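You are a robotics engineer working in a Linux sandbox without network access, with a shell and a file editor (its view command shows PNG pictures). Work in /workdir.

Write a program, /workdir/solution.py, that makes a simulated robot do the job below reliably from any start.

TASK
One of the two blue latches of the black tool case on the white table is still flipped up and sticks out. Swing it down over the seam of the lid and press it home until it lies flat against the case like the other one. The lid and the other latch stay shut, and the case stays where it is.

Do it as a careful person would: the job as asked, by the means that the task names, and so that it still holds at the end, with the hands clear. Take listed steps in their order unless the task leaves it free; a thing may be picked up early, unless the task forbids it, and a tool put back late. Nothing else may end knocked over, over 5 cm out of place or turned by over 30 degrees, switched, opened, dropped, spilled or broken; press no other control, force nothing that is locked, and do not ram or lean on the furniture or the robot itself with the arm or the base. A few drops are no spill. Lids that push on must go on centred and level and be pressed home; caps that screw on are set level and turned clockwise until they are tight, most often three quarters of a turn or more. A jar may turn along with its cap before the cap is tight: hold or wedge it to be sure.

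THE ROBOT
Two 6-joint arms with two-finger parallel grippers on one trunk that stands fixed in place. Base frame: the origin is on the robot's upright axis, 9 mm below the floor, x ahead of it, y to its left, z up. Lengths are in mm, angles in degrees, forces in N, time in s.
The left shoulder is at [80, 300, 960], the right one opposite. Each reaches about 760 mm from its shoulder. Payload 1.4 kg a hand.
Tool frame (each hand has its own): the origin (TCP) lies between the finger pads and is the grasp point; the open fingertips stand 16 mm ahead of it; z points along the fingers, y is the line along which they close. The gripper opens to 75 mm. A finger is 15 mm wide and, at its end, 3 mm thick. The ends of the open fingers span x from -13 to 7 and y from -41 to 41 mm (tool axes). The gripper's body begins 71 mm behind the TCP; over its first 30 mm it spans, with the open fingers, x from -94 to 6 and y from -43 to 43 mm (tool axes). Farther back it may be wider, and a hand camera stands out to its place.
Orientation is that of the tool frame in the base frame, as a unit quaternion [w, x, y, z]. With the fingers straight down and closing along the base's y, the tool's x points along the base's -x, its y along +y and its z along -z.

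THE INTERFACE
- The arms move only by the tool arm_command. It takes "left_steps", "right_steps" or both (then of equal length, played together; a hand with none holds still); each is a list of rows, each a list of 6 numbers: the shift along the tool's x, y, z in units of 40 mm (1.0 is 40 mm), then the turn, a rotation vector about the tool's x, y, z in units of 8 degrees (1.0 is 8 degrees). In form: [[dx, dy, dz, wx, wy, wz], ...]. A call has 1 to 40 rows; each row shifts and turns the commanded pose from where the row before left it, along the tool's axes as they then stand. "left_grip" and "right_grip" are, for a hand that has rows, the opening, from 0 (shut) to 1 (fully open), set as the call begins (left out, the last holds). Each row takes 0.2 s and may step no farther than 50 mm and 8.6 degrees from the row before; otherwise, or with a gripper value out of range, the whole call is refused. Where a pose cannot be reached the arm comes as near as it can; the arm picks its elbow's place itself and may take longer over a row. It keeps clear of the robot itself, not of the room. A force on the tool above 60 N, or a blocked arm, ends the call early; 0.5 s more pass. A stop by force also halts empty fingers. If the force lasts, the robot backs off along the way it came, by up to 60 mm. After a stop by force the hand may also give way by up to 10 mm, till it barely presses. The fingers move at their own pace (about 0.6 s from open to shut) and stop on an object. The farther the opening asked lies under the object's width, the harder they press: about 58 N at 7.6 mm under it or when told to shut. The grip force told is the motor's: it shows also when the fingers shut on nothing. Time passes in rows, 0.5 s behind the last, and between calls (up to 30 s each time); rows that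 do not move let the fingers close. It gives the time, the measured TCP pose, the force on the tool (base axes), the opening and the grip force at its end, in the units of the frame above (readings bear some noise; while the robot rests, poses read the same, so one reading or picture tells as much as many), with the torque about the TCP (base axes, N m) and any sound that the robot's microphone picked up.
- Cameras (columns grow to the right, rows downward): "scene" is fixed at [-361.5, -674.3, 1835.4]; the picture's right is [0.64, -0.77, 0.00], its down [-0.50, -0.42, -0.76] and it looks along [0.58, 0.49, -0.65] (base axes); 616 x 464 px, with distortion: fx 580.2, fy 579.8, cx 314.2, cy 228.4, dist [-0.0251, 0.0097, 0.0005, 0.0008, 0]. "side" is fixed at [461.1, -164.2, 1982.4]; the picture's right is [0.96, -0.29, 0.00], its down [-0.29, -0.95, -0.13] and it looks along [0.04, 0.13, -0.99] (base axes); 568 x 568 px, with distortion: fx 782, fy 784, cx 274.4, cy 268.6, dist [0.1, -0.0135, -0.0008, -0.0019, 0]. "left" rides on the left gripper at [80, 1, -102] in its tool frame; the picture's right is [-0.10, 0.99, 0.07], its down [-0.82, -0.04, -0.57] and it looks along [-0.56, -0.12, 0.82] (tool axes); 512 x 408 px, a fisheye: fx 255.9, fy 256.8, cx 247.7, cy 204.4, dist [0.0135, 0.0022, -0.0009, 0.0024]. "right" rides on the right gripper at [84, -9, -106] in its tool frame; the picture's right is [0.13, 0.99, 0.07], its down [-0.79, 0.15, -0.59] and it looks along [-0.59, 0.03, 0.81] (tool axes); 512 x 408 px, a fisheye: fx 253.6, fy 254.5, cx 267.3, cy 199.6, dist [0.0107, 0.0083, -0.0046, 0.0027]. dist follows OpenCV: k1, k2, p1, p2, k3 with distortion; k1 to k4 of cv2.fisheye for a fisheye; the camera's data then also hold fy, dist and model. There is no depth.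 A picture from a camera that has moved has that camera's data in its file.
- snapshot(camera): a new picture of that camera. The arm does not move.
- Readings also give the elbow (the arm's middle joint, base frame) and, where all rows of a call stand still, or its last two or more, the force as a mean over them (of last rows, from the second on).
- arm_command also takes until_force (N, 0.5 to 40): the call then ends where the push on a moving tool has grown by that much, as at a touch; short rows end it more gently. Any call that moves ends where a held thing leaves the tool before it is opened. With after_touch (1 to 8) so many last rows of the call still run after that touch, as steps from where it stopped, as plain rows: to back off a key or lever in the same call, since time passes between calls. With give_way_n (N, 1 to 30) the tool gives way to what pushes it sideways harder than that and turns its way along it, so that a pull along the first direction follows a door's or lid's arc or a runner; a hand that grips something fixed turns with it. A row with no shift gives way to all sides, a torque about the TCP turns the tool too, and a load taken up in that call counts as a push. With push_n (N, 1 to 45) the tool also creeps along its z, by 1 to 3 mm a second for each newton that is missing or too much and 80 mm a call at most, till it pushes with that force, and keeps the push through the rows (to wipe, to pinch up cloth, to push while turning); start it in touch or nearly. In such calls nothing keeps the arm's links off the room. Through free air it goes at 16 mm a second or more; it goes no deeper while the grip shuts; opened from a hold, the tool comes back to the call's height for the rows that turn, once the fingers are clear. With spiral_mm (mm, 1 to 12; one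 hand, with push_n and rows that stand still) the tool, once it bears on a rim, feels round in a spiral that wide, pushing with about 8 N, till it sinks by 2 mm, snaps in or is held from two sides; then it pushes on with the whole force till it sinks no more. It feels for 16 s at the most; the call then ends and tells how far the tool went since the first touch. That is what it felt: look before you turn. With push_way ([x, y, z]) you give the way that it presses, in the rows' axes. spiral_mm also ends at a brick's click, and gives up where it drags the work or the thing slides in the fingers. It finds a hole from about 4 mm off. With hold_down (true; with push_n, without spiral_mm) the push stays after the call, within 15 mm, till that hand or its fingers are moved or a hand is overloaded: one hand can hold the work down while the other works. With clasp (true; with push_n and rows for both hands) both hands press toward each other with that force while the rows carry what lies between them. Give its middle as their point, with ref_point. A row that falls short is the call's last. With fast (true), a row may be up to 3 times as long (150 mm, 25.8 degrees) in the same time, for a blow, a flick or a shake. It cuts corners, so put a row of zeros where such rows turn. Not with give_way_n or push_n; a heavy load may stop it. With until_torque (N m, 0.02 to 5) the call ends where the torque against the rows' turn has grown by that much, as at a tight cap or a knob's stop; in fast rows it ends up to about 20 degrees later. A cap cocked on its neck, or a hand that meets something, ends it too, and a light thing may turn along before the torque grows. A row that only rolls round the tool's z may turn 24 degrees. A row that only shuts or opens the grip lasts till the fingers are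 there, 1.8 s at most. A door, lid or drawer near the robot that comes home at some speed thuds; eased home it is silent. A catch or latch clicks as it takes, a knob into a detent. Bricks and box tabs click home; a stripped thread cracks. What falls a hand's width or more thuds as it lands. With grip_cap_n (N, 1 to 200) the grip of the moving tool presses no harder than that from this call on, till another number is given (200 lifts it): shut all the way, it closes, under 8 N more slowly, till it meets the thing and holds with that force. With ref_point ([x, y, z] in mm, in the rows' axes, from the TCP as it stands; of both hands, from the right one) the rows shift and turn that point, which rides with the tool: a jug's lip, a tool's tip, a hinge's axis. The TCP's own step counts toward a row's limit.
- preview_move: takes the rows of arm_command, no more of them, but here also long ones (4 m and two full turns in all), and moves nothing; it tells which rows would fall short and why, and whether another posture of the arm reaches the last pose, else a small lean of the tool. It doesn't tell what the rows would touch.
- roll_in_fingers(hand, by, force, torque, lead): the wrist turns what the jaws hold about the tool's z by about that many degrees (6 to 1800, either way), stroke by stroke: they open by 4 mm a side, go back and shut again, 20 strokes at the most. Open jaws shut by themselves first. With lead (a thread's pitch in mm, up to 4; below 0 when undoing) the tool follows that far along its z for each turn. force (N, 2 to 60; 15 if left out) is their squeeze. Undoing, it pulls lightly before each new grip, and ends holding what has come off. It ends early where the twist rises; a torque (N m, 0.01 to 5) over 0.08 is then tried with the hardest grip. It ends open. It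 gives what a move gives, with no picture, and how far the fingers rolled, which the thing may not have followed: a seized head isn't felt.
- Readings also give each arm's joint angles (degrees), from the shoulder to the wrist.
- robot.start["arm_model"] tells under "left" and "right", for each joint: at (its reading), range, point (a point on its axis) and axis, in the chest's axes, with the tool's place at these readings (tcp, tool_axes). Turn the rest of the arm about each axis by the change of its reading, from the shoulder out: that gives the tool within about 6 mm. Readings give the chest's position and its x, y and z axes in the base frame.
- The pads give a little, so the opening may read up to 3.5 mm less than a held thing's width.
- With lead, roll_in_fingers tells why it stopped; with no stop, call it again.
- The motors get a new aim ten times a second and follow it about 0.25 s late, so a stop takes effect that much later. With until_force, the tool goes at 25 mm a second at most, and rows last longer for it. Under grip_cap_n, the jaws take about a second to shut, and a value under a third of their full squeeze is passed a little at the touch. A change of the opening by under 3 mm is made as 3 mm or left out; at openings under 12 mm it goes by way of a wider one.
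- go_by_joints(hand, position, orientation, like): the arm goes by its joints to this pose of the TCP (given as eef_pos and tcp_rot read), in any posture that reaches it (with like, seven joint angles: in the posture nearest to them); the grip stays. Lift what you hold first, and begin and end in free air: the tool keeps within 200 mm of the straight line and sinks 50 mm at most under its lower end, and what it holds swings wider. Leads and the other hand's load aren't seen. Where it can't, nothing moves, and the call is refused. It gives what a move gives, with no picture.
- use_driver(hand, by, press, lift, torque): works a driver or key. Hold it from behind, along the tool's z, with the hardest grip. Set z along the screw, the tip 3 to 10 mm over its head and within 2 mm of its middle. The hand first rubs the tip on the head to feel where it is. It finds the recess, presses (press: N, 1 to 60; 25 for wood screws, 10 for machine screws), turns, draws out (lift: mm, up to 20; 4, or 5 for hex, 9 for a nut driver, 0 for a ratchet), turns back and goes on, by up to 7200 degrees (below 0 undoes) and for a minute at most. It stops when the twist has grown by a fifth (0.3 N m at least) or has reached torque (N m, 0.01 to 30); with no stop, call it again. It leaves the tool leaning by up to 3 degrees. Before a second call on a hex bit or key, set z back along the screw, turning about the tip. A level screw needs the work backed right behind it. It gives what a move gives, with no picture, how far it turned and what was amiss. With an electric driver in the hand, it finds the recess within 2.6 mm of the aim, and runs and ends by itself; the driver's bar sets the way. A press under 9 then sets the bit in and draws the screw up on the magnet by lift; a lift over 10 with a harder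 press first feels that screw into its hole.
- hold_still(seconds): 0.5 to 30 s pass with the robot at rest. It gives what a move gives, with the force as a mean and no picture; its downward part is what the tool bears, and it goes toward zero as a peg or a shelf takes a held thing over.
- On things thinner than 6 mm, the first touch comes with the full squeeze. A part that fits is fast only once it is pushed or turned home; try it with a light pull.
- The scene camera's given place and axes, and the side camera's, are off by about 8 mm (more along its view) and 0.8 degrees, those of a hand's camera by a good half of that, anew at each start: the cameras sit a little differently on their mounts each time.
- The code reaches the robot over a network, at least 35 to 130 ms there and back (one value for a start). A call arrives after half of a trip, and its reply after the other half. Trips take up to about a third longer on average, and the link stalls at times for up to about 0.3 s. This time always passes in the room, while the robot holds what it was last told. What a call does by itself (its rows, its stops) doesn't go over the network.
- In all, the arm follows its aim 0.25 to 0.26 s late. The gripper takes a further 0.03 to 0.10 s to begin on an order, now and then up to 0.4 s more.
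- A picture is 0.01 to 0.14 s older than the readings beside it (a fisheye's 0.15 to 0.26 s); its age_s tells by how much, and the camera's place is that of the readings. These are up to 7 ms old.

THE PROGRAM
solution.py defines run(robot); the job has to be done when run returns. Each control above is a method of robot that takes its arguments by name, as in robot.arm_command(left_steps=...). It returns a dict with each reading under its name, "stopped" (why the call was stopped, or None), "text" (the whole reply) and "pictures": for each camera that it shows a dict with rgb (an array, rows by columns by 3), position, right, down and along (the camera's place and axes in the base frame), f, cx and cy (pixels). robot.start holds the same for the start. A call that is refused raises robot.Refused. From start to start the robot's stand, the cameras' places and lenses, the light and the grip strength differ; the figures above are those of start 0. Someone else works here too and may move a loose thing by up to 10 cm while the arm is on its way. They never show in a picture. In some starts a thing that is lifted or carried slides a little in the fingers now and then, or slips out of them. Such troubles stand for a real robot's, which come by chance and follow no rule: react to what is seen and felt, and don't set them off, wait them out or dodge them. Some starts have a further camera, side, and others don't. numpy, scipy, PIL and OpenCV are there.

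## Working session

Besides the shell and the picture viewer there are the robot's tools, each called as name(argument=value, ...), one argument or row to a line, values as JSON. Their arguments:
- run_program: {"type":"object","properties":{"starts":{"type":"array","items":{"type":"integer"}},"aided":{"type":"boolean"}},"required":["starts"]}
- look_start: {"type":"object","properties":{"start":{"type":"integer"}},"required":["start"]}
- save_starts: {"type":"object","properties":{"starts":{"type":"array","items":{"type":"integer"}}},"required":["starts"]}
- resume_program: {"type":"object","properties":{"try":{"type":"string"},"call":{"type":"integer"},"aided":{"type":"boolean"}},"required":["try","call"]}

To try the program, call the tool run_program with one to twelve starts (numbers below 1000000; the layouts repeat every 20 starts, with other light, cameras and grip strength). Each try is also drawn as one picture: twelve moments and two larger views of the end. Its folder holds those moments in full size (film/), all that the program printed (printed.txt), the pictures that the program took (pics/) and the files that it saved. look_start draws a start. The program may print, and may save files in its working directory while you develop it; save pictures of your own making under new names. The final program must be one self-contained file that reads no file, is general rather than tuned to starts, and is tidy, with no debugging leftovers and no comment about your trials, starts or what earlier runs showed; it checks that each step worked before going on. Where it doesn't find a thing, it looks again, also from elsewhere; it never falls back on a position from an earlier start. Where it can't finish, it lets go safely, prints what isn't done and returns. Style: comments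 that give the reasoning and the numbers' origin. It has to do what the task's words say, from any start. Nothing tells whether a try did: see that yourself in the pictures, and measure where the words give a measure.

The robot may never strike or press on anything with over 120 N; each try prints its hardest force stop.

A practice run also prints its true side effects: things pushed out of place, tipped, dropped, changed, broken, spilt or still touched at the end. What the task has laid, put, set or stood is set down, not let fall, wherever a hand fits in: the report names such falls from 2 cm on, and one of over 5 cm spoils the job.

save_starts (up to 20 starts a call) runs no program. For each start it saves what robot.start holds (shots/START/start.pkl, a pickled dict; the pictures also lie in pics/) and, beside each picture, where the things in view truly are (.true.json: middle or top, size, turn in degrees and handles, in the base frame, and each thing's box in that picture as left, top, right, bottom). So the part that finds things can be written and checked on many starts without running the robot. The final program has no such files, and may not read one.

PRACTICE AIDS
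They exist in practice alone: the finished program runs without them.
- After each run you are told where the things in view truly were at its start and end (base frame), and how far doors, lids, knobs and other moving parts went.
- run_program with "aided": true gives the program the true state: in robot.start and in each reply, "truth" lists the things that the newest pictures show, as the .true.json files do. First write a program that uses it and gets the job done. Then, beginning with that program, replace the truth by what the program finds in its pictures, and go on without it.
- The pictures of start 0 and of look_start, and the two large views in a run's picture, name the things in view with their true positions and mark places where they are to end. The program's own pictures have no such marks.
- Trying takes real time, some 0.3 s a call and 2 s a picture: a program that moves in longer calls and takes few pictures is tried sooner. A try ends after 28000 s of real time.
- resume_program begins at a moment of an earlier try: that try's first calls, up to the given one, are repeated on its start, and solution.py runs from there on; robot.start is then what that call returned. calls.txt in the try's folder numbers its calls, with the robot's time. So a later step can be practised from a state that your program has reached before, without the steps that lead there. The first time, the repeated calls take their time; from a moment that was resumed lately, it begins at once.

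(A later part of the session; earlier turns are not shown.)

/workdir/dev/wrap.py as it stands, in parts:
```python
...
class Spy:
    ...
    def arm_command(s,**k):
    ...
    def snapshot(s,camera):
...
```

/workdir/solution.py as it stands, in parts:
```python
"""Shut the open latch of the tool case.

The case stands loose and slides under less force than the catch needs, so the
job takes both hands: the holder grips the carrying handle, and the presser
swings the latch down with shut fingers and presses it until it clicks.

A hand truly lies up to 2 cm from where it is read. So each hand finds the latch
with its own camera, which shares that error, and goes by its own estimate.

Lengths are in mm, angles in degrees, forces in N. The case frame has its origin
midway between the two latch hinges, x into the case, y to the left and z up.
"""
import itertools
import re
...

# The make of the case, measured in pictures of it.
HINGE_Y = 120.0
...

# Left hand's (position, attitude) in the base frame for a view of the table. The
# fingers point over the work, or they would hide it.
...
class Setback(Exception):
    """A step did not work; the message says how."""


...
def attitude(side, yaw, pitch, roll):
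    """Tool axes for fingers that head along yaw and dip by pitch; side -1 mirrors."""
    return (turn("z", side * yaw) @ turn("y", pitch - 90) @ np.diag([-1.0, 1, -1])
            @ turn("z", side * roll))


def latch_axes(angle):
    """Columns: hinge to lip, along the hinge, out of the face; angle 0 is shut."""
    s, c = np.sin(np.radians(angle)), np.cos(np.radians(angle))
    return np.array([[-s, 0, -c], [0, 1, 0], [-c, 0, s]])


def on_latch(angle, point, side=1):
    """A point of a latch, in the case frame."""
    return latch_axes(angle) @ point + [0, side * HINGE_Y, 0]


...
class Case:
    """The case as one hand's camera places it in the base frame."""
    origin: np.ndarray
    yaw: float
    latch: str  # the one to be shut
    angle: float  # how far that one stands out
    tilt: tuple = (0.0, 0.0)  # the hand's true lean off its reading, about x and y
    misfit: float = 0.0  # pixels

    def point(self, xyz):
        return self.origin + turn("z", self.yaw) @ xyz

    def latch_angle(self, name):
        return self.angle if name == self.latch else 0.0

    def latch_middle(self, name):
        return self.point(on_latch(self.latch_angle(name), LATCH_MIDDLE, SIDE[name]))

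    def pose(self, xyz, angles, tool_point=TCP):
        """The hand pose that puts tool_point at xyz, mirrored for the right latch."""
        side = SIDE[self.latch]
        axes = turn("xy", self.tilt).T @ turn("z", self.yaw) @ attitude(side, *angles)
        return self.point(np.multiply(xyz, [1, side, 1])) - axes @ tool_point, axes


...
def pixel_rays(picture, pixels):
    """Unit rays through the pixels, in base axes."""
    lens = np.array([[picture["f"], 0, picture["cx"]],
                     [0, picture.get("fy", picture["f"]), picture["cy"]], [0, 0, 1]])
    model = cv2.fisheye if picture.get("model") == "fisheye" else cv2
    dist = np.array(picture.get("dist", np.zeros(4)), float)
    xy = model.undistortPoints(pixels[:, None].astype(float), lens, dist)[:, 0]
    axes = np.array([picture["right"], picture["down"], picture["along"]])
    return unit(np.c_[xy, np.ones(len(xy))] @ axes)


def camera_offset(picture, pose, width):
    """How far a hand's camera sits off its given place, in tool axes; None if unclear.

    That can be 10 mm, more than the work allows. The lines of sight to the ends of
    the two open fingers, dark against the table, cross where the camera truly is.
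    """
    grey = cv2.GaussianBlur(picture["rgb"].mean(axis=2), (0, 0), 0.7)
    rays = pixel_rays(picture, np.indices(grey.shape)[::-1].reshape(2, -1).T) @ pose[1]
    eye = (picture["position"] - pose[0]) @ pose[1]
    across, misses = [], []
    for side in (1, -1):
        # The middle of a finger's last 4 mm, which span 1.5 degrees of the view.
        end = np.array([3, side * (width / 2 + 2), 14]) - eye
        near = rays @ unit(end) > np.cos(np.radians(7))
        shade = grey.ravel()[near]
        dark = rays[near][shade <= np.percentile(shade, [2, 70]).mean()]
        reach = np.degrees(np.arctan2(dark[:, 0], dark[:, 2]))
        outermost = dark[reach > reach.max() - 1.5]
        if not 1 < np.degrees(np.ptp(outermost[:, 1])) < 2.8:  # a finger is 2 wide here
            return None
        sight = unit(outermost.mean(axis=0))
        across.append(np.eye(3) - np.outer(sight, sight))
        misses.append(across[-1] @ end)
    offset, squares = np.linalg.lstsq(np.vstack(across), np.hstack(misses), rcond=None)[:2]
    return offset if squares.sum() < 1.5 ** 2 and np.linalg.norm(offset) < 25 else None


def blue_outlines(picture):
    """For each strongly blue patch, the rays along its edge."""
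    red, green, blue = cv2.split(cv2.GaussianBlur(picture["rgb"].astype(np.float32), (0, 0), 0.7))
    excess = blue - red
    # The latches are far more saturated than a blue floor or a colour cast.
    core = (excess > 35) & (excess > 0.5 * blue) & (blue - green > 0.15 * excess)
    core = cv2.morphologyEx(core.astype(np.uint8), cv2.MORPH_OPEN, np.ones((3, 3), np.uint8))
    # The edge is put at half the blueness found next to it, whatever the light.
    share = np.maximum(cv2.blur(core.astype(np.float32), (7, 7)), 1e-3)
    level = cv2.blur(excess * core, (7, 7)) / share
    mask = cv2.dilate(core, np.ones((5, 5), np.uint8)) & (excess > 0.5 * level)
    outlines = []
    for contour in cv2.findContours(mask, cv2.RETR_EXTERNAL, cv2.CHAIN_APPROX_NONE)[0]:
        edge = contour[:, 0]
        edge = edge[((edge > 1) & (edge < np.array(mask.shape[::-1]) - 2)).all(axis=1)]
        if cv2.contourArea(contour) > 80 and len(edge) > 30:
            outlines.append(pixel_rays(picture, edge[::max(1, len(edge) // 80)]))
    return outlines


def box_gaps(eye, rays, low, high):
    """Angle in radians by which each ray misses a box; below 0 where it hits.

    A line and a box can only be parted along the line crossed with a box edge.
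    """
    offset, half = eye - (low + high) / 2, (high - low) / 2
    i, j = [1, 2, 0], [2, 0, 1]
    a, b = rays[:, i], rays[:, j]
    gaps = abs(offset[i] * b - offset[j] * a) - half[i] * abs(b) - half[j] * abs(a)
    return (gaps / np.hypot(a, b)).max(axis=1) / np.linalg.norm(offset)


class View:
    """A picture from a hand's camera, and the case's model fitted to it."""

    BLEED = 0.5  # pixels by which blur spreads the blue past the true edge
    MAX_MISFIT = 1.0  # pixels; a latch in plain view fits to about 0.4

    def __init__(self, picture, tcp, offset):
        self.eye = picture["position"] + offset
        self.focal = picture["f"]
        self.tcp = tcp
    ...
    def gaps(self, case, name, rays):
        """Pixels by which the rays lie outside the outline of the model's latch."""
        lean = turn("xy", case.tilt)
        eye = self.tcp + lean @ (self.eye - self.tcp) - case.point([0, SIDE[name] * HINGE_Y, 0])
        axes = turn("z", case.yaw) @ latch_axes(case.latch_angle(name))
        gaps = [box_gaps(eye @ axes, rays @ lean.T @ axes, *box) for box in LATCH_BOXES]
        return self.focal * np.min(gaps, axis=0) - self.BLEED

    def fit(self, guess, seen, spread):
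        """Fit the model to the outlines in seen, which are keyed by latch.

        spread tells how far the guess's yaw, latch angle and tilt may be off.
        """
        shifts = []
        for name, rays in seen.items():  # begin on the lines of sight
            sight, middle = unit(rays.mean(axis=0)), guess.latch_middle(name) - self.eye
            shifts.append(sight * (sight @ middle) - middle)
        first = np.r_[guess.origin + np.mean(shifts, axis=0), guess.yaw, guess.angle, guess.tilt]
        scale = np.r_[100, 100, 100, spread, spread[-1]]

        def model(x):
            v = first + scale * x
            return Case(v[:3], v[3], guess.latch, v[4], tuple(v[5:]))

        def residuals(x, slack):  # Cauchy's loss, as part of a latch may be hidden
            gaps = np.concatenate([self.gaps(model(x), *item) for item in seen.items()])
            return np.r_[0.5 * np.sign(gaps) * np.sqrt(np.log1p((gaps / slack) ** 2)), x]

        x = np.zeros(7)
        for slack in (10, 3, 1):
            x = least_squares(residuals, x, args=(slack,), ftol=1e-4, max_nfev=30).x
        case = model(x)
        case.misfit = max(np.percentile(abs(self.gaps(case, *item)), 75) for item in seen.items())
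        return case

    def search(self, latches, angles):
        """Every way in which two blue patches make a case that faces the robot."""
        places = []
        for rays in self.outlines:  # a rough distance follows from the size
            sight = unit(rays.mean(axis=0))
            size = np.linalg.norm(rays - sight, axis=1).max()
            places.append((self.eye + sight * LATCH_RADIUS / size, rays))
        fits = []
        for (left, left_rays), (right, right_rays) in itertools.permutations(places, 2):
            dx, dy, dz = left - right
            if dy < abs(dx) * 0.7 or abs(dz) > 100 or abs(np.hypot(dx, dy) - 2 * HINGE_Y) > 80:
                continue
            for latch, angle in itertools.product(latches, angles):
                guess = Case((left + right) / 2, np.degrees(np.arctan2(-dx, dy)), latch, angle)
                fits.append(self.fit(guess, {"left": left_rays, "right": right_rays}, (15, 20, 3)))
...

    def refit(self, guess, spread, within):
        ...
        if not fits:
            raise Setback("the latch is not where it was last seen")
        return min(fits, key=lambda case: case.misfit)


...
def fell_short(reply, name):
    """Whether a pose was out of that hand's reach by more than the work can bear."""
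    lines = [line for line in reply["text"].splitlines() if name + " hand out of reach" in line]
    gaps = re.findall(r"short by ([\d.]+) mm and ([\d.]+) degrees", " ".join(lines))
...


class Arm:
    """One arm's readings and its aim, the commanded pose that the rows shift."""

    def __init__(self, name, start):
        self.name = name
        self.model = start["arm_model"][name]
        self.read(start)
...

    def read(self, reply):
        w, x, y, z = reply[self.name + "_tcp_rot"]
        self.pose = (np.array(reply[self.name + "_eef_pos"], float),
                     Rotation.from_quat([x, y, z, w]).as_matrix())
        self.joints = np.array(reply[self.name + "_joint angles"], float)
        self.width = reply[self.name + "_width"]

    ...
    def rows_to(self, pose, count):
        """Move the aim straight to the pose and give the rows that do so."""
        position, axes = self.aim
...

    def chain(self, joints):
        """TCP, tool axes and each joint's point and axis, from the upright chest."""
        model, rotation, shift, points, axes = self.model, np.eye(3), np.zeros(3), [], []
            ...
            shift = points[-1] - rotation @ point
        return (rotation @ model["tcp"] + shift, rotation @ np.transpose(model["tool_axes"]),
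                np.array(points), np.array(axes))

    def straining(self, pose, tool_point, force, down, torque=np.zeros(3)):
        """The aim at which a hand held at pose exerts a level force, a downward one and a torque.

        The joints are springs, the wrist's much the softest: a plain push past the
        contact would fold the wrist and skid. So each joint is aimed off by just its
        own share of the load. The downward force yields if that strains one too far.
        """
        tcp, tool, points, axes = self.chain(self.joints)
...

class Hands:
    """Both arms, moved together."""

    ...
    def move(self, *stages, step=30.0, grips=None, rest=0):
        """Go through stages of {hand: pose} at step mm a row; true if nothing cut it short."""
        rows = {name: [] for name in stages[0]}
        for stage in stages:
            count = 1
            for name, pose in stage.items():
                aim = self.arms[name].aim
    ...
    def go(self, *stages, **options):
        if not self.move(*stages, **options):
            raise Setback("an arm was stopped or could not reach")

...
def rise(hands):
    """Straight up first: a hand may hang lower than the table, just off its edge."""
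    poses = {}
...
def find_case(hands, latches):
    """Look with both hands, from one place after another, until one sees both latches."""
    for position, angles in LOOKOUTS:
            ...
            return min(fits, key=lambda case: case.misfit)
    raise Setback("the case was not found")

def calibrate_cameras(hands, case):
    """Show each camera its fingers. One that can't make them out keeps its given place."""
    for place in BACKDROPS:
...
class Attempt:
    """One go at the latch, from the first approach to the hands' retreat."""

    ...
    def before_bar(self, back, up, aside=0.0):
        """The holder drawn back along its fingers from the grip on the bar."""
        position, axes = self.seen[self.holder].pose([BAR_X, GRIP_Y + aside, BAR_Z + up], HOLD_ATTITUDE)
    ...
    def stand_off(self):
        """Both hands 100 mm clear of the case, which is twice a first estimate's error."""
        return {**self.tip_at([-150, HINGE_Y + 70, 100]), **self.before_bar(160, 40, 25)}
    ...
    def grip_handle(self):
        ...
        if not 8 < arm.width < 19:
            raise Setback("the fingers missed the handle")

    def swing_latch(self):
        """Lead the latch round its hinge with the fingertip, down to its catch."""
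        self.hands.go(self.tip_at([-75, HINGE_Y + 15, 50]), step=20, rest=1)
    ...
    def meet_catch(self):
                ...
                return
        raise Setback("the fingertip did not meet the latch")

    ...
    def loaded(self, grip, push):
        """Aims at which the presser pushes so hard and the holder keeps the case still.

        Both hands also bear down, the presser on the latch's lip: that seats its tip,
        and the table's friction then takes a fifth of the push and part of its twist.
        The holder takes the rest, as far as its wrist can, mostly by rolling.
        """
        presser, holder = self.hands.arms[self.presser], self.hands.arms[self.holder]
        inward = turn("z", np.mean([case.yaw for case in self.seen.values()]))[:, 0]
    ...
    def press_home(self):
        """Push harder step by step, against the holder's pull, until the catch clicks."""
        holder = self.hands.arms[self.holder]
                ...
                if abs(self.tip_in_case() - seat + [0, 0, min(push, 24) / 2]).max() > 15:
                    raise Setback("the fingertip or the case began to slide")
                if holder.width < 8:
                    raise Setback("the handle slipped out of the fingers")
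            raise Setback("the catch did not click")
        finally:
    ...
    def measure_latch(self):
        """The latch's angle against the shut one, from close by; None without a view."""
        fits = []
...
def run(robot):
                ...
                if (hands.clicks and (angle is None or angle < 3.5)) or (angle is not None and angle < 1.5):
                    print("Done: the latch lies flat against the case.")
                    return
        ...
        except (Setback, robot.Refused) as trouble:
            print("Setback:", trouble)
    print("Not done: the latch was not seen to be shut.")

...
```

```bash
cd /workdir && cp dev/core.py dev/core_v3.py && cat > dev/core.py <<'E'
"""Shut the open latch of the tool case.

The case stands loose and slides under less force than the catch may need, so the
job takes both hands: the holder grips the carrying handle, and the presser swings
the latch down with shut fingers and presses it until it clicks.

A hand truly lies up to 2 cm from where it is read. So each hand finds the latch
with its own camera, which shares that error, and goes by its own estimate.

Lengths are in mm, angles in degrees, forces in N, torques in N m. A pose is a
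position and a matrix of tool axes. The case frame has its origin midway between
the two latch hinges, x into the case, y to the left and z up.
"""
import itertools
from dataclasses import dataclass, replace

import cv2
import numpy as np
from scipy.optimize import least_squares
from scipy.spatial.transform import Rotation

SIDE = {"left": 1, "right": -1}
OTHER = {"left": "right", "right": "left"}

# The make of the case, measured in pictures of it.
HINGE_Y = 120.0
BAR_X, BAR_Z = -26.0, -45.0  # axis of the 12 mm handle bar, 30 mm over the table
# A latch is a plate and a lip: opposite corners of each, in the axes of latch_axes.
LATCH_BOXES = np.array([[[-1, -24, 0], [48.5, 24, 5]], [[45, -24, 0], [48.5, 24, 13.5]]])
LATCH_MIDDLE = (27, 0, 5)
LATCH_RADIUS = 32.0  # half the diagonal, a little foreshortened
CATCH_ANGLE = 5.0  # a latch that only rests on its catch stands out so far

# Places and attitudes (yaw, pitch, roll) are those for an open left latch and are
# mirrored for the right one. The fingers dip enough to keep the grippers off the
# table and no more, for reach; yaw and roll keep the two hand cameras 30 mm apart.
HOLD_ATTITUDE = (20, 34, 101)  # closes square to the bar
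PRESS_ATTITUDE = (-28, 30, -54)
SWING_ATTITUDE = (-36, 30, -54)  # wider while one camera passes the other
# Push and pull twist the case by their distance, so they are set close together.
GRIP_Y = 40.0  # the bar is straight up to 48
PRESS_INSET = 3.0  # from the middle of the latch toward the handle
PRESS_Y = HINGE_Y - PRESS_INSET
BAR_OPENING = 0.48  # 36 mm: the lower finger just clears the table
FINGERTIP = np.array([-3.0, 0, 16])  # of the shut fingers, in tool axes
TCP = np.zeros(3)

# Left hand's (position, attitude) in the base frame for a view of the table. The
# fingers point over the work, or they would hide it.
LOOKOUTS = [((430, 150, 1110), (-10, 40, 0)),
            ((380, 150, 1160), (-25, 40, 0)),
            ((420, 380, 1110), (10, 40, 0))]
# Left hand's places in the case frame with bare table behind the fingers.
BACKDROPS = [(-250, 190, 20), (-270, 240, 20)]
BACKDROP_ATTITUDE = (-25, 75, 0)
# Holder's places from which both latches show past its open fingers, nearly edge on.
INSPECTIONS = [(-94, 6, 71), (-115, -15, 95)]
INSPECTION_ATTITUDE = (32, 42, 112)
CLEAR_Z = 1020.0  # over table and case, and still in reach with the fingers down

# Joint stiffness in N m/rad from shoulder to wrist: motor torque over trailing angle.
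STIFFNESS = np.array([80, 80, 80, 80, 10, 10, 10.0])
# A joint that trails its aim by about a seventh more than this counts as blocked.
MAX_STRAIN = np.array([11, 11, 11, 11, 24, 24, 24.0])
# Small steps, so that the catch gets little more than it needs. The last is all that
# the holder's wrist can balance within MAX_STRAIN.
PUSHES = range(5, 33, 3)
# Downward, on the lip. It is kept low, as a tip that slid off would strike the table.
MAX_DOWN = 24.0
ATTEMPTS = 4


class Setback(Exception):
    """A step did not work; the message says how."""


def turn(axis, degrees):
    return Rotation.from_euler(axis, degrees, degrees=True).as_matrix()


def unit(v):
    return v / np.linalg.norm(v, axis=-1, keepdims=True)


def attitude(side, yaw, pitch, roll):
    """Tool axes for fingers that head along yaw and dip by pitch; side -1 mirrors."""
    return (turn("z", side * yaw) @ turn("y", pitch - 90) @ np.diag([-1.0, 1, -1])
            @ turn("z", side * roll))


def latch_axes(angle):
    """Columns: hinge to lip, along the hinge, out of the face; angle 0 is shut."""
    s, c = np.sin(np.radians(angle)), np.cos(np.radians(angle))
    return np.array([[-s, 0, -c], [0, 1, 0], [-c, 0, s]])


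def on_latch(angle, point, side=1):
    """A point of a latch, in the case frame."""
    return latch_axes(angle) @ point + [0, side * HINGE_Y, 0]


@dataclass
class Case:
    """The case as one hand's camera places it in the base frame."""
    origin: np.ndarray
    yaw: float
    latch: str  # the one to be shut
    angle: float  # how far that one stands out
    tilt: tuple = (0.0, 0.0)  # the hand's true lean off its reading, about x and y
    misfit: float = 0.0  # pixels

    def point(self, xyz):
        return self.origin + turn("z", self.yaw) @ xyz

    def latch_angle(self, name):
        return self.angle if name == self.latch else 0.0

    def latch_middle(self, name):
        return self.point(on_latch(self.latch_angle(name), LATCH_MIDDLE, SIDE[name]))

    def pose(self, xyz, angles, tool_point=TCP):
        """The hand pose that puts tool_point at xyz, mirrored for the right latch."""
        side = SIDE[self.latch]
        axes = turn("xy", self.tilt).T @ turn("z", self.yaw) @ attitude(side, *angles)
        return self.point(np.multiply(xyz, [1, side, 1])) - axes @ tool_point, axes


# ---------------------------------------------------------------- seeing

def pixel_rays(picture, pixels):
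    """Unit rays through the pixels, in base axes."""
    lens = np.array([[picture["f"], 0, picture["cx"]],
                     [0, picture.get("fy", picture["f"]), picture["cy"]], [0, 0, 1]])
    model = cv2.fisheye if picture.get("model") == "fisheye" else cv2
    dist = np.array(picture.get("dist", np.zeros(4)), float)
    xy = model.undistortPoints(pixels[:, None].astype(float), lens, dist)[:, 0]
    axes = np.array([picture["right"], picture["down"], picture["along"]])
    return unit(np.c_[xy, np.ones(len(xy))] @ axes)


def camera_offset(picture, pose, width):
    """How far a hand's camera sits off its given place, in tool axes; None if unclear.

    That can be 10 mm, more than the work allows. The lines of sight to the ends of
    the two open fingers, dark against the table, cross where the camera truly is.
    """
    grey = cv2.GaussianBlur(picture["rgb"].mean(axis=2), (0, 0), 0.7)
    rays = pixel_rays(picture, np.indices(grey.shape)[::-1].reshape(2, -1).T) @ pose[1]
    eye = (picture["position"] - pose[0]) @ pose[1]
    across, misses = [], []
    for side in (1, -1):
        # The middle of a finger's last 4 mm, which span 1.5 degrees of the view.
        end = np.array([3, side * (width / 2 + 2), 14]) - eye
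        near = rays @ unit(end) > np.cos(np.radians(7))
        shade = grey.ravel()[near]
        dark = rays[near][shade <= np.percentile(shade, [2, 70]).mean()]
        reach = np.degrees(np.arctan2(dark[:, 0], dark[:, 2]))
        outermost = dark[reach > reach.max() - 1.5]
        if not 1 < np.degrees(np.ptp(outermost[:, 1])) < 2.8:  # a finger is 2 wide here
            return None
        sight = unit(outermost.mean(axis=0))
        across.append(np.eye(3) - np.outer(sight, sight))
        misses.append(across[-1] @ end)
    offset, squares = np.linalg.lstsq(np.vstack(across), np.hstack(misses), rcond=None)[:2]
    # Lines that do not meet, or meet far off, led to something other than the fingers.
    return offset if squares.sum() < 1.5 ** 2 and np.linalg.norm(offset) < 25 else None


def blue_outlines(picture):
    """For each strongly blue patch, the rays along its edge."""
    red, green, blue = cv2.split(cv2.GaussianBlur(np.float32(picture["rgb"]), (0, 0), 0.7))
    excess = blue - red
    # The latches are far more saturated than a blue floor or a colour cast.
    core = (excess > 35) & (excess > 0.5 * blue) & (blue - green > 0.15 * excess)
    core = cv2.morphologyEx(core.astype(np.uint8), cv2.MORPH_OPEN, np.ones((3, 3), np.uint8))
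    # The edge is put at half the blueness found next to it, whatever the light.
    share = np.maximum(cv2.blur(core.astype(np.float32), (7, 7)), 1e-3)
    level = cv2.blur(excess * core, (7, 7)) / share
    mask = cv2.dilate(core, np.ones((5, 5), np.uint8)) & (excess > 0.5 * level)
    outlines = []
    for contour in cv2.findContours(mask, cv2.RETR_EXTERNAL, cv2.CHAIN_APPROX_NONE)[0]:
        edge = contour[:, 0]
        # Where the picture's border cuts a patch, that is no edge of the latch.
        edge = edge[((edge > 1) & (edge < np.array(mask.shape[::-1]) - 2)).all(axis=1)]
        if cv2.contourArea(contour) > 80 and len(edge) > 30:
            outlines.append(pixel_rays(picture, edge[::max(1, len(edge) // 80)]))
    return outlines


def box_gaps(eye, rays, low, high):
    """Angle in radians by which each ray misses a box; below 0 where it hits.

    A line and a box can only be parted along the line crossed with a box edge.
    """
    offset, half = eye - (low + high) / 2, (high - low) / 2
    i, j = [1, 2, 0], [2, 0, 1]
    a, b = rays[:, i], rays[:, j]
    gaps = abs(offset[i] * b - offset[j] * a) - half[i] * abs(b) - half[j] * abs(a)
    return (gaps / np.hypot(a, b)).max(axis=1) / np.linalg.norm(offset)


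class View:
    """A picture from a hand's camera, and the case's model fitted to it."""

    BLEED = 0.5  # pixels by which blur spreads the blue past the true edge
    MAX_MISFIT = 1.0  # pixels; a latch in plain view fits to about half a pixel

    def __init__(self, picture, tcp, offset):
        self.eye = picture["position"] + offset
        self.focal = picture["f"]
        self.tcp = tcp
        self.outlines = blue_outlines(picture)

    def gaps(self, case, name, rays):
        """Pixels by which the rays lie outside the outline of the model's latch."""
        lean = turn("xy", case.tilt)
        eye = self.tcp + lean @ (self.eye - self.tcp) - case.point([0, SIDE[name] * HINGE_Y, 0])
        axes = turn("z", case.yaw) @ latch_axes(case.latch_angle(name))
        gaps = [box_gaps(eye @ axes, rays @ lean.T @ axes, *box) for box in LATCH_BOXES]
        return self.focal * np.min(gaps, axis=0) - self.BLEED

    def fit(self, guess, seen, spread):
        """Fit the model to the outlines in seen, which are keyed by latch.

        spread tells by how many degrees the guess's yaw, latch angle and tilt may be
        off. Its place is left all but free.
        """
        shifts = []
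        for name, rays in seen.items():  # begin on the lines of sight
            sight, middle = unit(rays.mean(axis=0)), guess.latch_middle(name) - self.eye
            shifts.append(sight * (sight @ middle) - middle)
        first = np.r_[guess.origin + np.mean(shifts, axis=0), guess.yaw, guess.angle, guess.tilt]
        scale = np.r_[100, 100, 100, spread, spread[-1]]

        def model(x):
            v = first + scale * x
            return Case(v[:3], v[3], guess.latch, v[4], tuple(v[5:]))

        def residuals(x, slack):  # Cauchy's loss, as part of a latch may be hidden
            gaps = np.concatenate([self.gaps(model(x), *item) for item in seen.items()])
            return np.r_[0.5 * np.sign(gaps) * np.sqrt(np.log1p((gaps / slack) ** 2)), x]

        x = np.zeros(7)
        for slack in (10, 3, 1):
            x = least_squares(residuals, x, args=(slack,), ftol=1e-4, max_nfev=30).x
        case = model(x)
        case.misfit = max(np.percentile(abs(self.gaps(case, *item)), 75) for item in seen.items())
        return case

    def search(self, latches, angles):
        """Every way in which two blue patches make a case that faces the robot."""
        places = []
        for rays in self.outlines:  # a rough distance follows from the size
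            sight = unit(rays.mean(axis=0))
            size = np.linalg.norm(rays - sight, axis=1).max()
            places.append((self.eye + sight * LATCH_RADIUS / size, rays))
        fits = []
        for (left, left_rays), (right, right_rays) in itertools.permutations(places, 2):
            dx, dy, dz = left - right
            if dy < abs(dx) * 0.7 or abs(dz) > 100 or abs(np.hypot(dx, dy) - 2 * HINGE_Y) > 80:
                continue
            for latch, angle in itertools.product(latches, angles):
                guess = Case((left + right) / 2, np.degrees(np.arctan2(-dx, dy)), latch, angle)
                fits.append(self.fit(guess, {"left": left_rays, "right": right_rays}, (15, 20, 3)))
        return [case for case in fits if case.misfit < self.MAX_MISFIT]

    def refit(self, guess, spread, within):
        """The case by its open latch alone, which has to lie within so far of the guess."""
        expected = guess.latch_middle(guess.latch)
        fits = [self.fit(guess, {guess.latch: rays}, spread) for rays in self.outlines
                if unit(rays.mean(axis=0)) @ unit(expected - self.eye) > np.cos(np.radians(25))]
        fits = [case for case in fits if case.misfit < self.MAX_MISFIT
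                and np.linalg.norm(case.latch_middle(case.latch) - expected) < within]
        if not fits:
            raise Setback("the latch is not where it was last seen")
        return best(fits)


def best(fits):
    return min(fits, key=lambda case: case.misfit)


# ---------------------------------------------------------------- moving

def way_between(a, b):
    """How far apart two poses are. A degree swings the wrist, 240 mm back, by about 4 mm."""
    degrees = np.degrees(Rotation.from_matrix(a[1].T @ b[1]).magnitude())
    return max(np.linalg.norm(a[0] - b[0]), 4 * degrees)


class Arm:
    """One arm's readings and its aim, the commanded pose that the rows shift."""

    def __init__(self, name, start):
        self.name = name
        self.model = start["arm_model"][name]
        self.read(start)
        self.aim = self.pose
        self.aim_lost = False
        self.camera_offset = None

    def read(self, reply):
        w, x, y, z = reply[self.name + "_tcp_rot"]
        self.pose = (np.array(reply[self.name + "_eef_pos"], float),
                     Rotation.from_quat([x, y, z, w]).as_matrix())
        self.joints = np.array(reply[self.name + "_joint angles"], float)
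        self.width = reply[self.name + "_width"]

    def point(self, tool_point=TCP):
        return self.pose[0] + self.pose[1] @ tool_point

    def rows_to(self, pose, count):
        """Move the aim straight to the pose and give the rows that do so."""
        position, axes = self.aim
        shift = (pose[0] - position) / count
        spin = Rotation.from_matrix(axes.T @ pose[1]).as_rotvec() / count
        self.aim = pose
        return [np.r_[shift @ axes @ Rotation.from_rotvec(spin * i).as_matrix() / 40,
                      np.degrees(spin) / 8].tolist() for i in range(count)]

    def chain(self, joints):
        """TCP, tool axes and each joint's point and axis, from the upright chest."""
        model, rotation, shift, points, axes = self.model, np.eye(3), np.zeros(3), [], []
        for now, at, point, axis in zip(joints, model["at"], model["point"], model["axis"]):
            points.append(rotation @ point + shift)
            axes.append(rotation @ axis)
            step = Rotation.from_rotvec(np.radians(now - at) * np.array(axis))
            rotation = rotation @ step.as_matrix()
            shift = points[-1] - rotation @ point
        return (rotation @ model["tcp"] + shift, rotation @ np.transpose(model["tool_axes"]),
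                np.array(points), np.array(axes))

    def straining(self, pose, tool_point, force, down, torque=(0, 0, 0)):
        """The aim at which a hand held at pose exerts a level force, a downward one and a torque.

        The joints are springs, the wrist's much the softest: a plain push past the
        contact would fold the wrist and skid. So each joint is aimed off by just its
        own share of the load. The downward force yields if that strains one too far.
        """
        tcp, tool, points, axes = self.chain(self.joints)
        jacobian = np.c_[np.cross(axes, tcp - points), axes].T
        spin = Rotation.from_matrix(pose[1] @ self.pose[1].T).as_rotvec()
        to_pose = np.linalg.lstsq(jacobian, np.r_[pose[0] - self.pose[0], spin], rcond=None)[0]
        levers = np.cross(axes, tcp + tool @ tool_point - points) / 1000
        for weight in np.linspace(down, 0, 21):
            load = levers @ (force - [0, 0, weight]) + axes @ torque
            strain = np.degrees(to_pose + load / STIFFNESS)
            excess = max(abs(strain / MAX_STRAIN).max(), 1)
            if excess == 1:
                break
        aim_tcp, aim_tool = self.chain(self.joints + strain / excess)[:2]
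        return self.pose[0] + aim_tcp - tcp, aim_tool @ tool.T @ self.pose[1]


class Hands:
    """Both arms, moved together."""

    def __init__(self, robot):
        self.robot = robot
        self.arms = {name: Arm(name, robot.start) for name in SIDE}
        self.clicks = 0

    def listen(self, reply):
        self.clicks += "click" in str(reply.get("heard"))
        return reply

    def picture(self, name):
        return self.listen(self.robot.snapshot(camera=name))["pictures"][name]

    def view(self, name):
        arm = self.arms[name]
        offset = np.zeros(3) if arm.camera_offset is None else arm.pose[1] @ arm.camera_offset
        return View(self.picture(name), arm.point(), offset)

    def move(self, *stages, step=30.0, grips=None, rest=0, loaded=False):
        """Go through stages of {hand: pose} at step mm a row; true if nothing cut it short.

        rest adds still rows, for the fingers to move or for a picture, which is a
        row old. loaded tells that the arms are meant to stay off their aims.
        """
        rows = {name: [] for name in stages[0]}
        for stage in stages:
            way = max(way_between(self.arms[name].aim, pose) for name, pose in stage.items())
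            for name, pose in stage.items():
                rows[name] += self.arms[name].rows_to(pose, int(way / step) + 1)
        rows = {name + "_steps": steps + [[0.0] * 6] * rest for name, steps in rows.items()}
        grips = {name + "_grip": opening for name, opening in (grips or {}).items()}
        for i in range(0, max(map(len, rows.values())), 40):
            part = {key: steps[i:i + 40] for key, steps in rows.items()}
            reply = self.listen(self.robot.arm_command(**part, **grips))
            shortfalls = []
            for name, arm in self.arms.items():
                arm.read(reply)
                out_of_reach = name + " hand out of reach" in reply["text"] and not loaded
                if reply["stopped"] or out_of_reach:  # the robot has dropped its aim
                    shortfalls.append(way_between(arm.aim, arm.pose))
                    arm.aim, arm.aim_lost = arm.pose, True
            if shortfalls:  # 5 degrees short is still within the readings' own error
                return not reply["stopped"] and max(shortfalls) < 20
        return True

    def go(self, *stages, **options):
        if not self.move(*stages, **options):
            raise Setback("an arm was stopped or could not reach")


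# ---------------------------------------------------------------- the job

def rise(hands):
    """Straight up first: a hand may hang lower than the table, just off its edge."""
    poses = {}
    for name, arm in hands.arms.items():
        if arm.aim_lost:  # an arm stopped under load shows its aim only once it is free
            arm.aim, arm.aim_lost = arm.pose, False
        (x, y, z), axes = arm.pose
        poses[name] = (np.array([x - 10, y, max(z, CLEAR_Z)]), axes)
    hands.go(poses, grips=dict.fromkeys(SIDE, 0))


def find_case(hands, latches):
    """Look with both hands, from one place after another, until one sees both latches."""
    for position, angles in LOOKOUTS:
        hands.go({name: (np.multiply(position, [1.0, side, 1]), attitude(side, *angles))
                  for name, side in SIDE.items()}, rest=1)
        fits = [case for name in SIDE
                for case in hands.view(name).search(latches, (90, 50, CATCH_ANGLE))]
        if fits:
            return best(fits)
    raise Setback("the case was not found")


def calibrate_cameras(hands, case):
    """Show each camera its fingers. One that can't make them out keeps its given place."""
    for place in BACKDROPS:
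        unknown = [arm for arm in hands.arms.values() if arm.camera_offset is None]
        if unknown:
            hands.move({name: (case.point(np.multiply(place, [1, side, 1])),
                               turn("z", case.yaw) @ attitude(side, *BACKDROP_ATTITUDE))
                        for name, side in SIDE.items()}, grips=dict.fromkeys(SIDE, 1), rest=1)
        for arm in unknown:
            arm.camera_offset = camera_offset(hands.picture(arm.name), arm.pose, arm.width)


class Attempt:
    """One go at the latch, from the first approach to the hands' retreat."""

    def __init__(self, hands, case):
        self.hands = hands
        self.presser, self.holder = case.latch, OTHER[case.latch]
        self.seen = {name: replace(case, tilt=(0.0, 0.0)) for name in SIDE}
        self.clicks_before = hands.clicks

    def clicked(self):
        return self.hands.clicks > self.clicks_before

    def tip_at(self, xyz, angles=SWING_ATTITUDE):
        return {self.presser: self.seen[self.presser].pose(xyz, angles, FINGERTIP)}

    def tip_in_case(self):
        case = self.seen[self.presser]
        tip = self.hands.arms[self.presser].point(FINGERTIP)
        return (tip - case.origin) @ turn("z", case.yaw) * [1, SIDE[case.latch], 1]

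    def before_bar(self, back, up, aside=0.0):
        """The holder drawn back along its fingers from the grip on the bar."""
        case = self.seen[self.holder]
        position, axes = case.pose([BAR_X, GRIP_Y + aside, BAR_Z + up], HOLD_ATTITUDE)
        return {self.holder: (position - back * axes[:, 2], axes)}

    def stand_off(self):
        """Both hands 100 mm clear of the case, which is twice a first estimate's error."""
        return {**self.tip_at([-150, HINGE_Y + 70, 100]), **self.before_bar(160, 40, 25)}

    def look(self, name, spread, within):
        """Correct a hand's estimate. Each look leaves about a third of the doubt for the
        next; a latch farther off than that has been moved, and the search begins anew."""
        self.seen[name] = self.hands.view(name).refit(self.seen[name], spread, within)

    def approach(self):
        self.hands.go(self.stand_off(), grips={self.presser: 0, self.holder: BAR_OPENING}, rest=1)
        for name in SIDE:
            self.look(name, (6, 2, 3), within=70)

    def grip_handle(self):
        """Close in on the bar, one finger over it and one under, looking twice on the way."""
        hands, arm = self.hands, self.hands.arms[self.holder]
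        hands.go(self.before_bar(90, 20, 25), step=20, rest=1)
        self.look(self.holder, (2, 1, 1.5), within=25)
        hands.go(self.before_bar(40, 6), step=12, rest=1)
        self.look(self.holder, (0.7, 0.5, 0.5), within=15)
        # The hand trails its aim by much the same all along a straight way.
        position, axes = self.before_bar(0, 2)[self.holder]
        hands.go({self.holder: (position + arm.aim[0] - arm.pose[0], axes)}, step=8)
        hands.go({self.holder: arm.pose}, grips={self.holder: 0}, rest=5)
        # The fingers end 16 mm past the TCP, so 8 mm short they would barely hold the bar.
        if not 8 < arm.width < 19 or np.linalg.norm(arm.point() - position) > 8:
            raise Setback("the fingers missed the handle")

    def swing_latch(self):
        """Lead the latch round its hinge with the fingertip, down to its catch."""
        self.hands.go(self.tip_at([-75, HINGE_Y + 15, 50]), step=20, rest=1)
        self.look(self.presser, (2, 1, 1.5), within=25)
        case = self.seen[self.presser]
        # The tip rides 30 to 37 mm from the hinge: well out, yet short of the lip at 45.
        path = [self.tip_at(on_latch(case.angle, [30, -PRESS_INSET, 35]))]
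        for share in np.linspace(0, 1, 5):
            angles = np.add(SWING_ATTITUDE, share * np.subtract(PRESS_ATTITUDE, SWING_ATTITUDE))
            point = on_latch(case.angle * (1 - share), [30 + 7 * share, -PRESS_INSET, 7])
            path.append(self.tip_at(point, angles))
        self.hands.go(*path, step=6)

    def meet_catch(self):
        """Go on until the tip trails its aim by 6 mm, twice as much as in free air."""
        for depth in (0, 5, 10, 15):
            self.hands.go(self.tip_at([depth, PRESS_Y, -37], PRESS_ATTITUDE), step=5)
            if depth - self.tip_in_case()[0] > 6 or self.clicked():
                return
        raise Setback("the fingertip did not meet the latch")

    def pushing(self, grip, push):
        """Aims at which the presser pushes so hard and the holder keeps the case still.

        Both hands also bear down. That seats the presser's tip in the corner of the lip,
        and the table's friction then takes a fifth of the push and much of its twist.
        The holder adds a torque: upright against a third of the twist of that push,
        0.08 m off, and about its fingers, where the wrist has strain to spare.
        """
        presser, holder = self.hands.arms[self.presser], self.hands.arms[self.holder]
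        inward = turn("z", np.mean([case.yaw for case in self.seen.values()]))[:, 0]
        x, _, z = self.tip_in_case()
        touch = self.tip_at([x, PRESS_Y, z], PRESS_ATTITUDE)[self.presser]
        down = min(push, MAX_DOWN)
        torque = SIDE[self.presser] * down * ([0, 0, 0.025] - 0.06 * holder.pose[1][:, 2])
        return {self.presser: presser.straining(touch, FINGERTIP, push * inward, down),
                self.holder: holder.straining(grip, TCP, -0.8 * push * inward, push / 2, torque)}

    def press_home(self):
        """Push harder step by step, against the holder's pull, until the catch clicks."""
        holder = self.hands.arms[self.holder]
        grip, seat = holder.pose, self.tip_in_case()
        try:
            for push in PUSHES:
                self.hands.go(self.pushing(grip, push), step=10, loaded=True)
                if self.clicked():
                    return
                # The arm bends unseen by its motors: a tip that stays put is read up to
                # 8 mm deeper, 12 mm outward and half a mm lower for each newton.
                deeper, outward, up = self.tip_in_case() - seat
                if up + min(push, MAX_DOWN) / 2 < -20 or not -8 < outward < 20:
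                    raise Setback("the fingertip slid on the latch")
                if abs(deeper) > 14 or holder.width < 8:
                    raise Setback("the case began to slide")
            raise Setback("the catch did not click")
        finally:
            # The joints' friction keeps up a push until the tip is drawn back, so the
            # holder bears down until then.
            off = self.tip_at(seat - [5, 0, 0], PRESS_ATTITUDE)
            bearing = holder.straining(grip, TCP, np.zeros(3), push / 2)
            self.hands.move({**off, self.holder: bearing}, {**off, self.holder: grip},
                            step=18, loaded=True)

    def retreat(self):
        """Let go, draw both hands back along their fingers, then stand off."""
        hands, holder = self.hands, self.hands.arms[self.holder]
        hands.move({self.holder: holder.aim}, grips={self.holder: BAR_OPENING}, rest=3)
        hands.move({name: (arm.aim[0] - 60 * arm.aim[1][:, 2], arm.aim[1])
                    for name, arm in hands.arms.items()}, step=12)
        hands.move(self.stand_off())

    def shut_latch(self):
        try:
            self.grip_handle()
            self.swing_latch()
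            self.meet_catch()
            if not self.clicked():
                self.press_home()
        finally:
            self.retreat()

    def measure_latch(self):
        """The latch's angle against the shut one, from close by; None without a view."""
        for place in INSPECTIONS:
            pose = self.seen[self.holder].pose(place, INSPECTION_ATTITUDE)
            self.hands.move({self.holder: pose}, grips={self.holder: 1}, rest=1)
            fits = self.hands.view(self.holder).search([self.presser], [CATCH_ANGLE])
            if fits:
                break
        self.hands.move(self.stand_off(), grips={self.holder: BAR_OPENING})
        return best(fits).angle if fits else None

    def is_shut(self):
        """Whether the latch is home. The picture tells its angle to about 2 degrees; where
        that leaves doubt whether it only rests on its catch, the click decides."""
        angle = self.measure_latch()
        if angle is None or 1.5 < angle < CATCH_ANGLE - 2:
            return self.hands.clicks > 0
        return angle <= 1.5


def run(robot):
    hands = Hands(robot)
    latches = list(SIDE)
    # Every round begins with a fresh look, which also checks the round before it.
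    for attempts_left in range(ATTEMPTS, -1, -1):
        try:
            rise(hands)
            case = find_case(hands, latches)
            latches = [case.latch]
            calibrate_cameras(hands, case)
            attempt = Attempt(hands, case)
            attempt.approach()
            # From afar the angle is good to about 10 degrees.
            if case.angle < CATCH_ANGLE + 10 and attempt.is_shut():
                print("Done: the latch lies flat against the case.")
                return
            if attempts_left:
                attempt.shut_latch()
        except (Setback, robot.Refused) as trouble:
            print("Setback:", trouble)
    print("Not done: the latch was not seen to be shut.")
E
python -m pyflakes dev/core.py 2>/dev/null; awk 'length>100' dev/core.py; (cat dev/core.py; echo VERB=0; cat dev/wrap.py) > solution.py; python -c "import solution"
```

```text
(no output)
```

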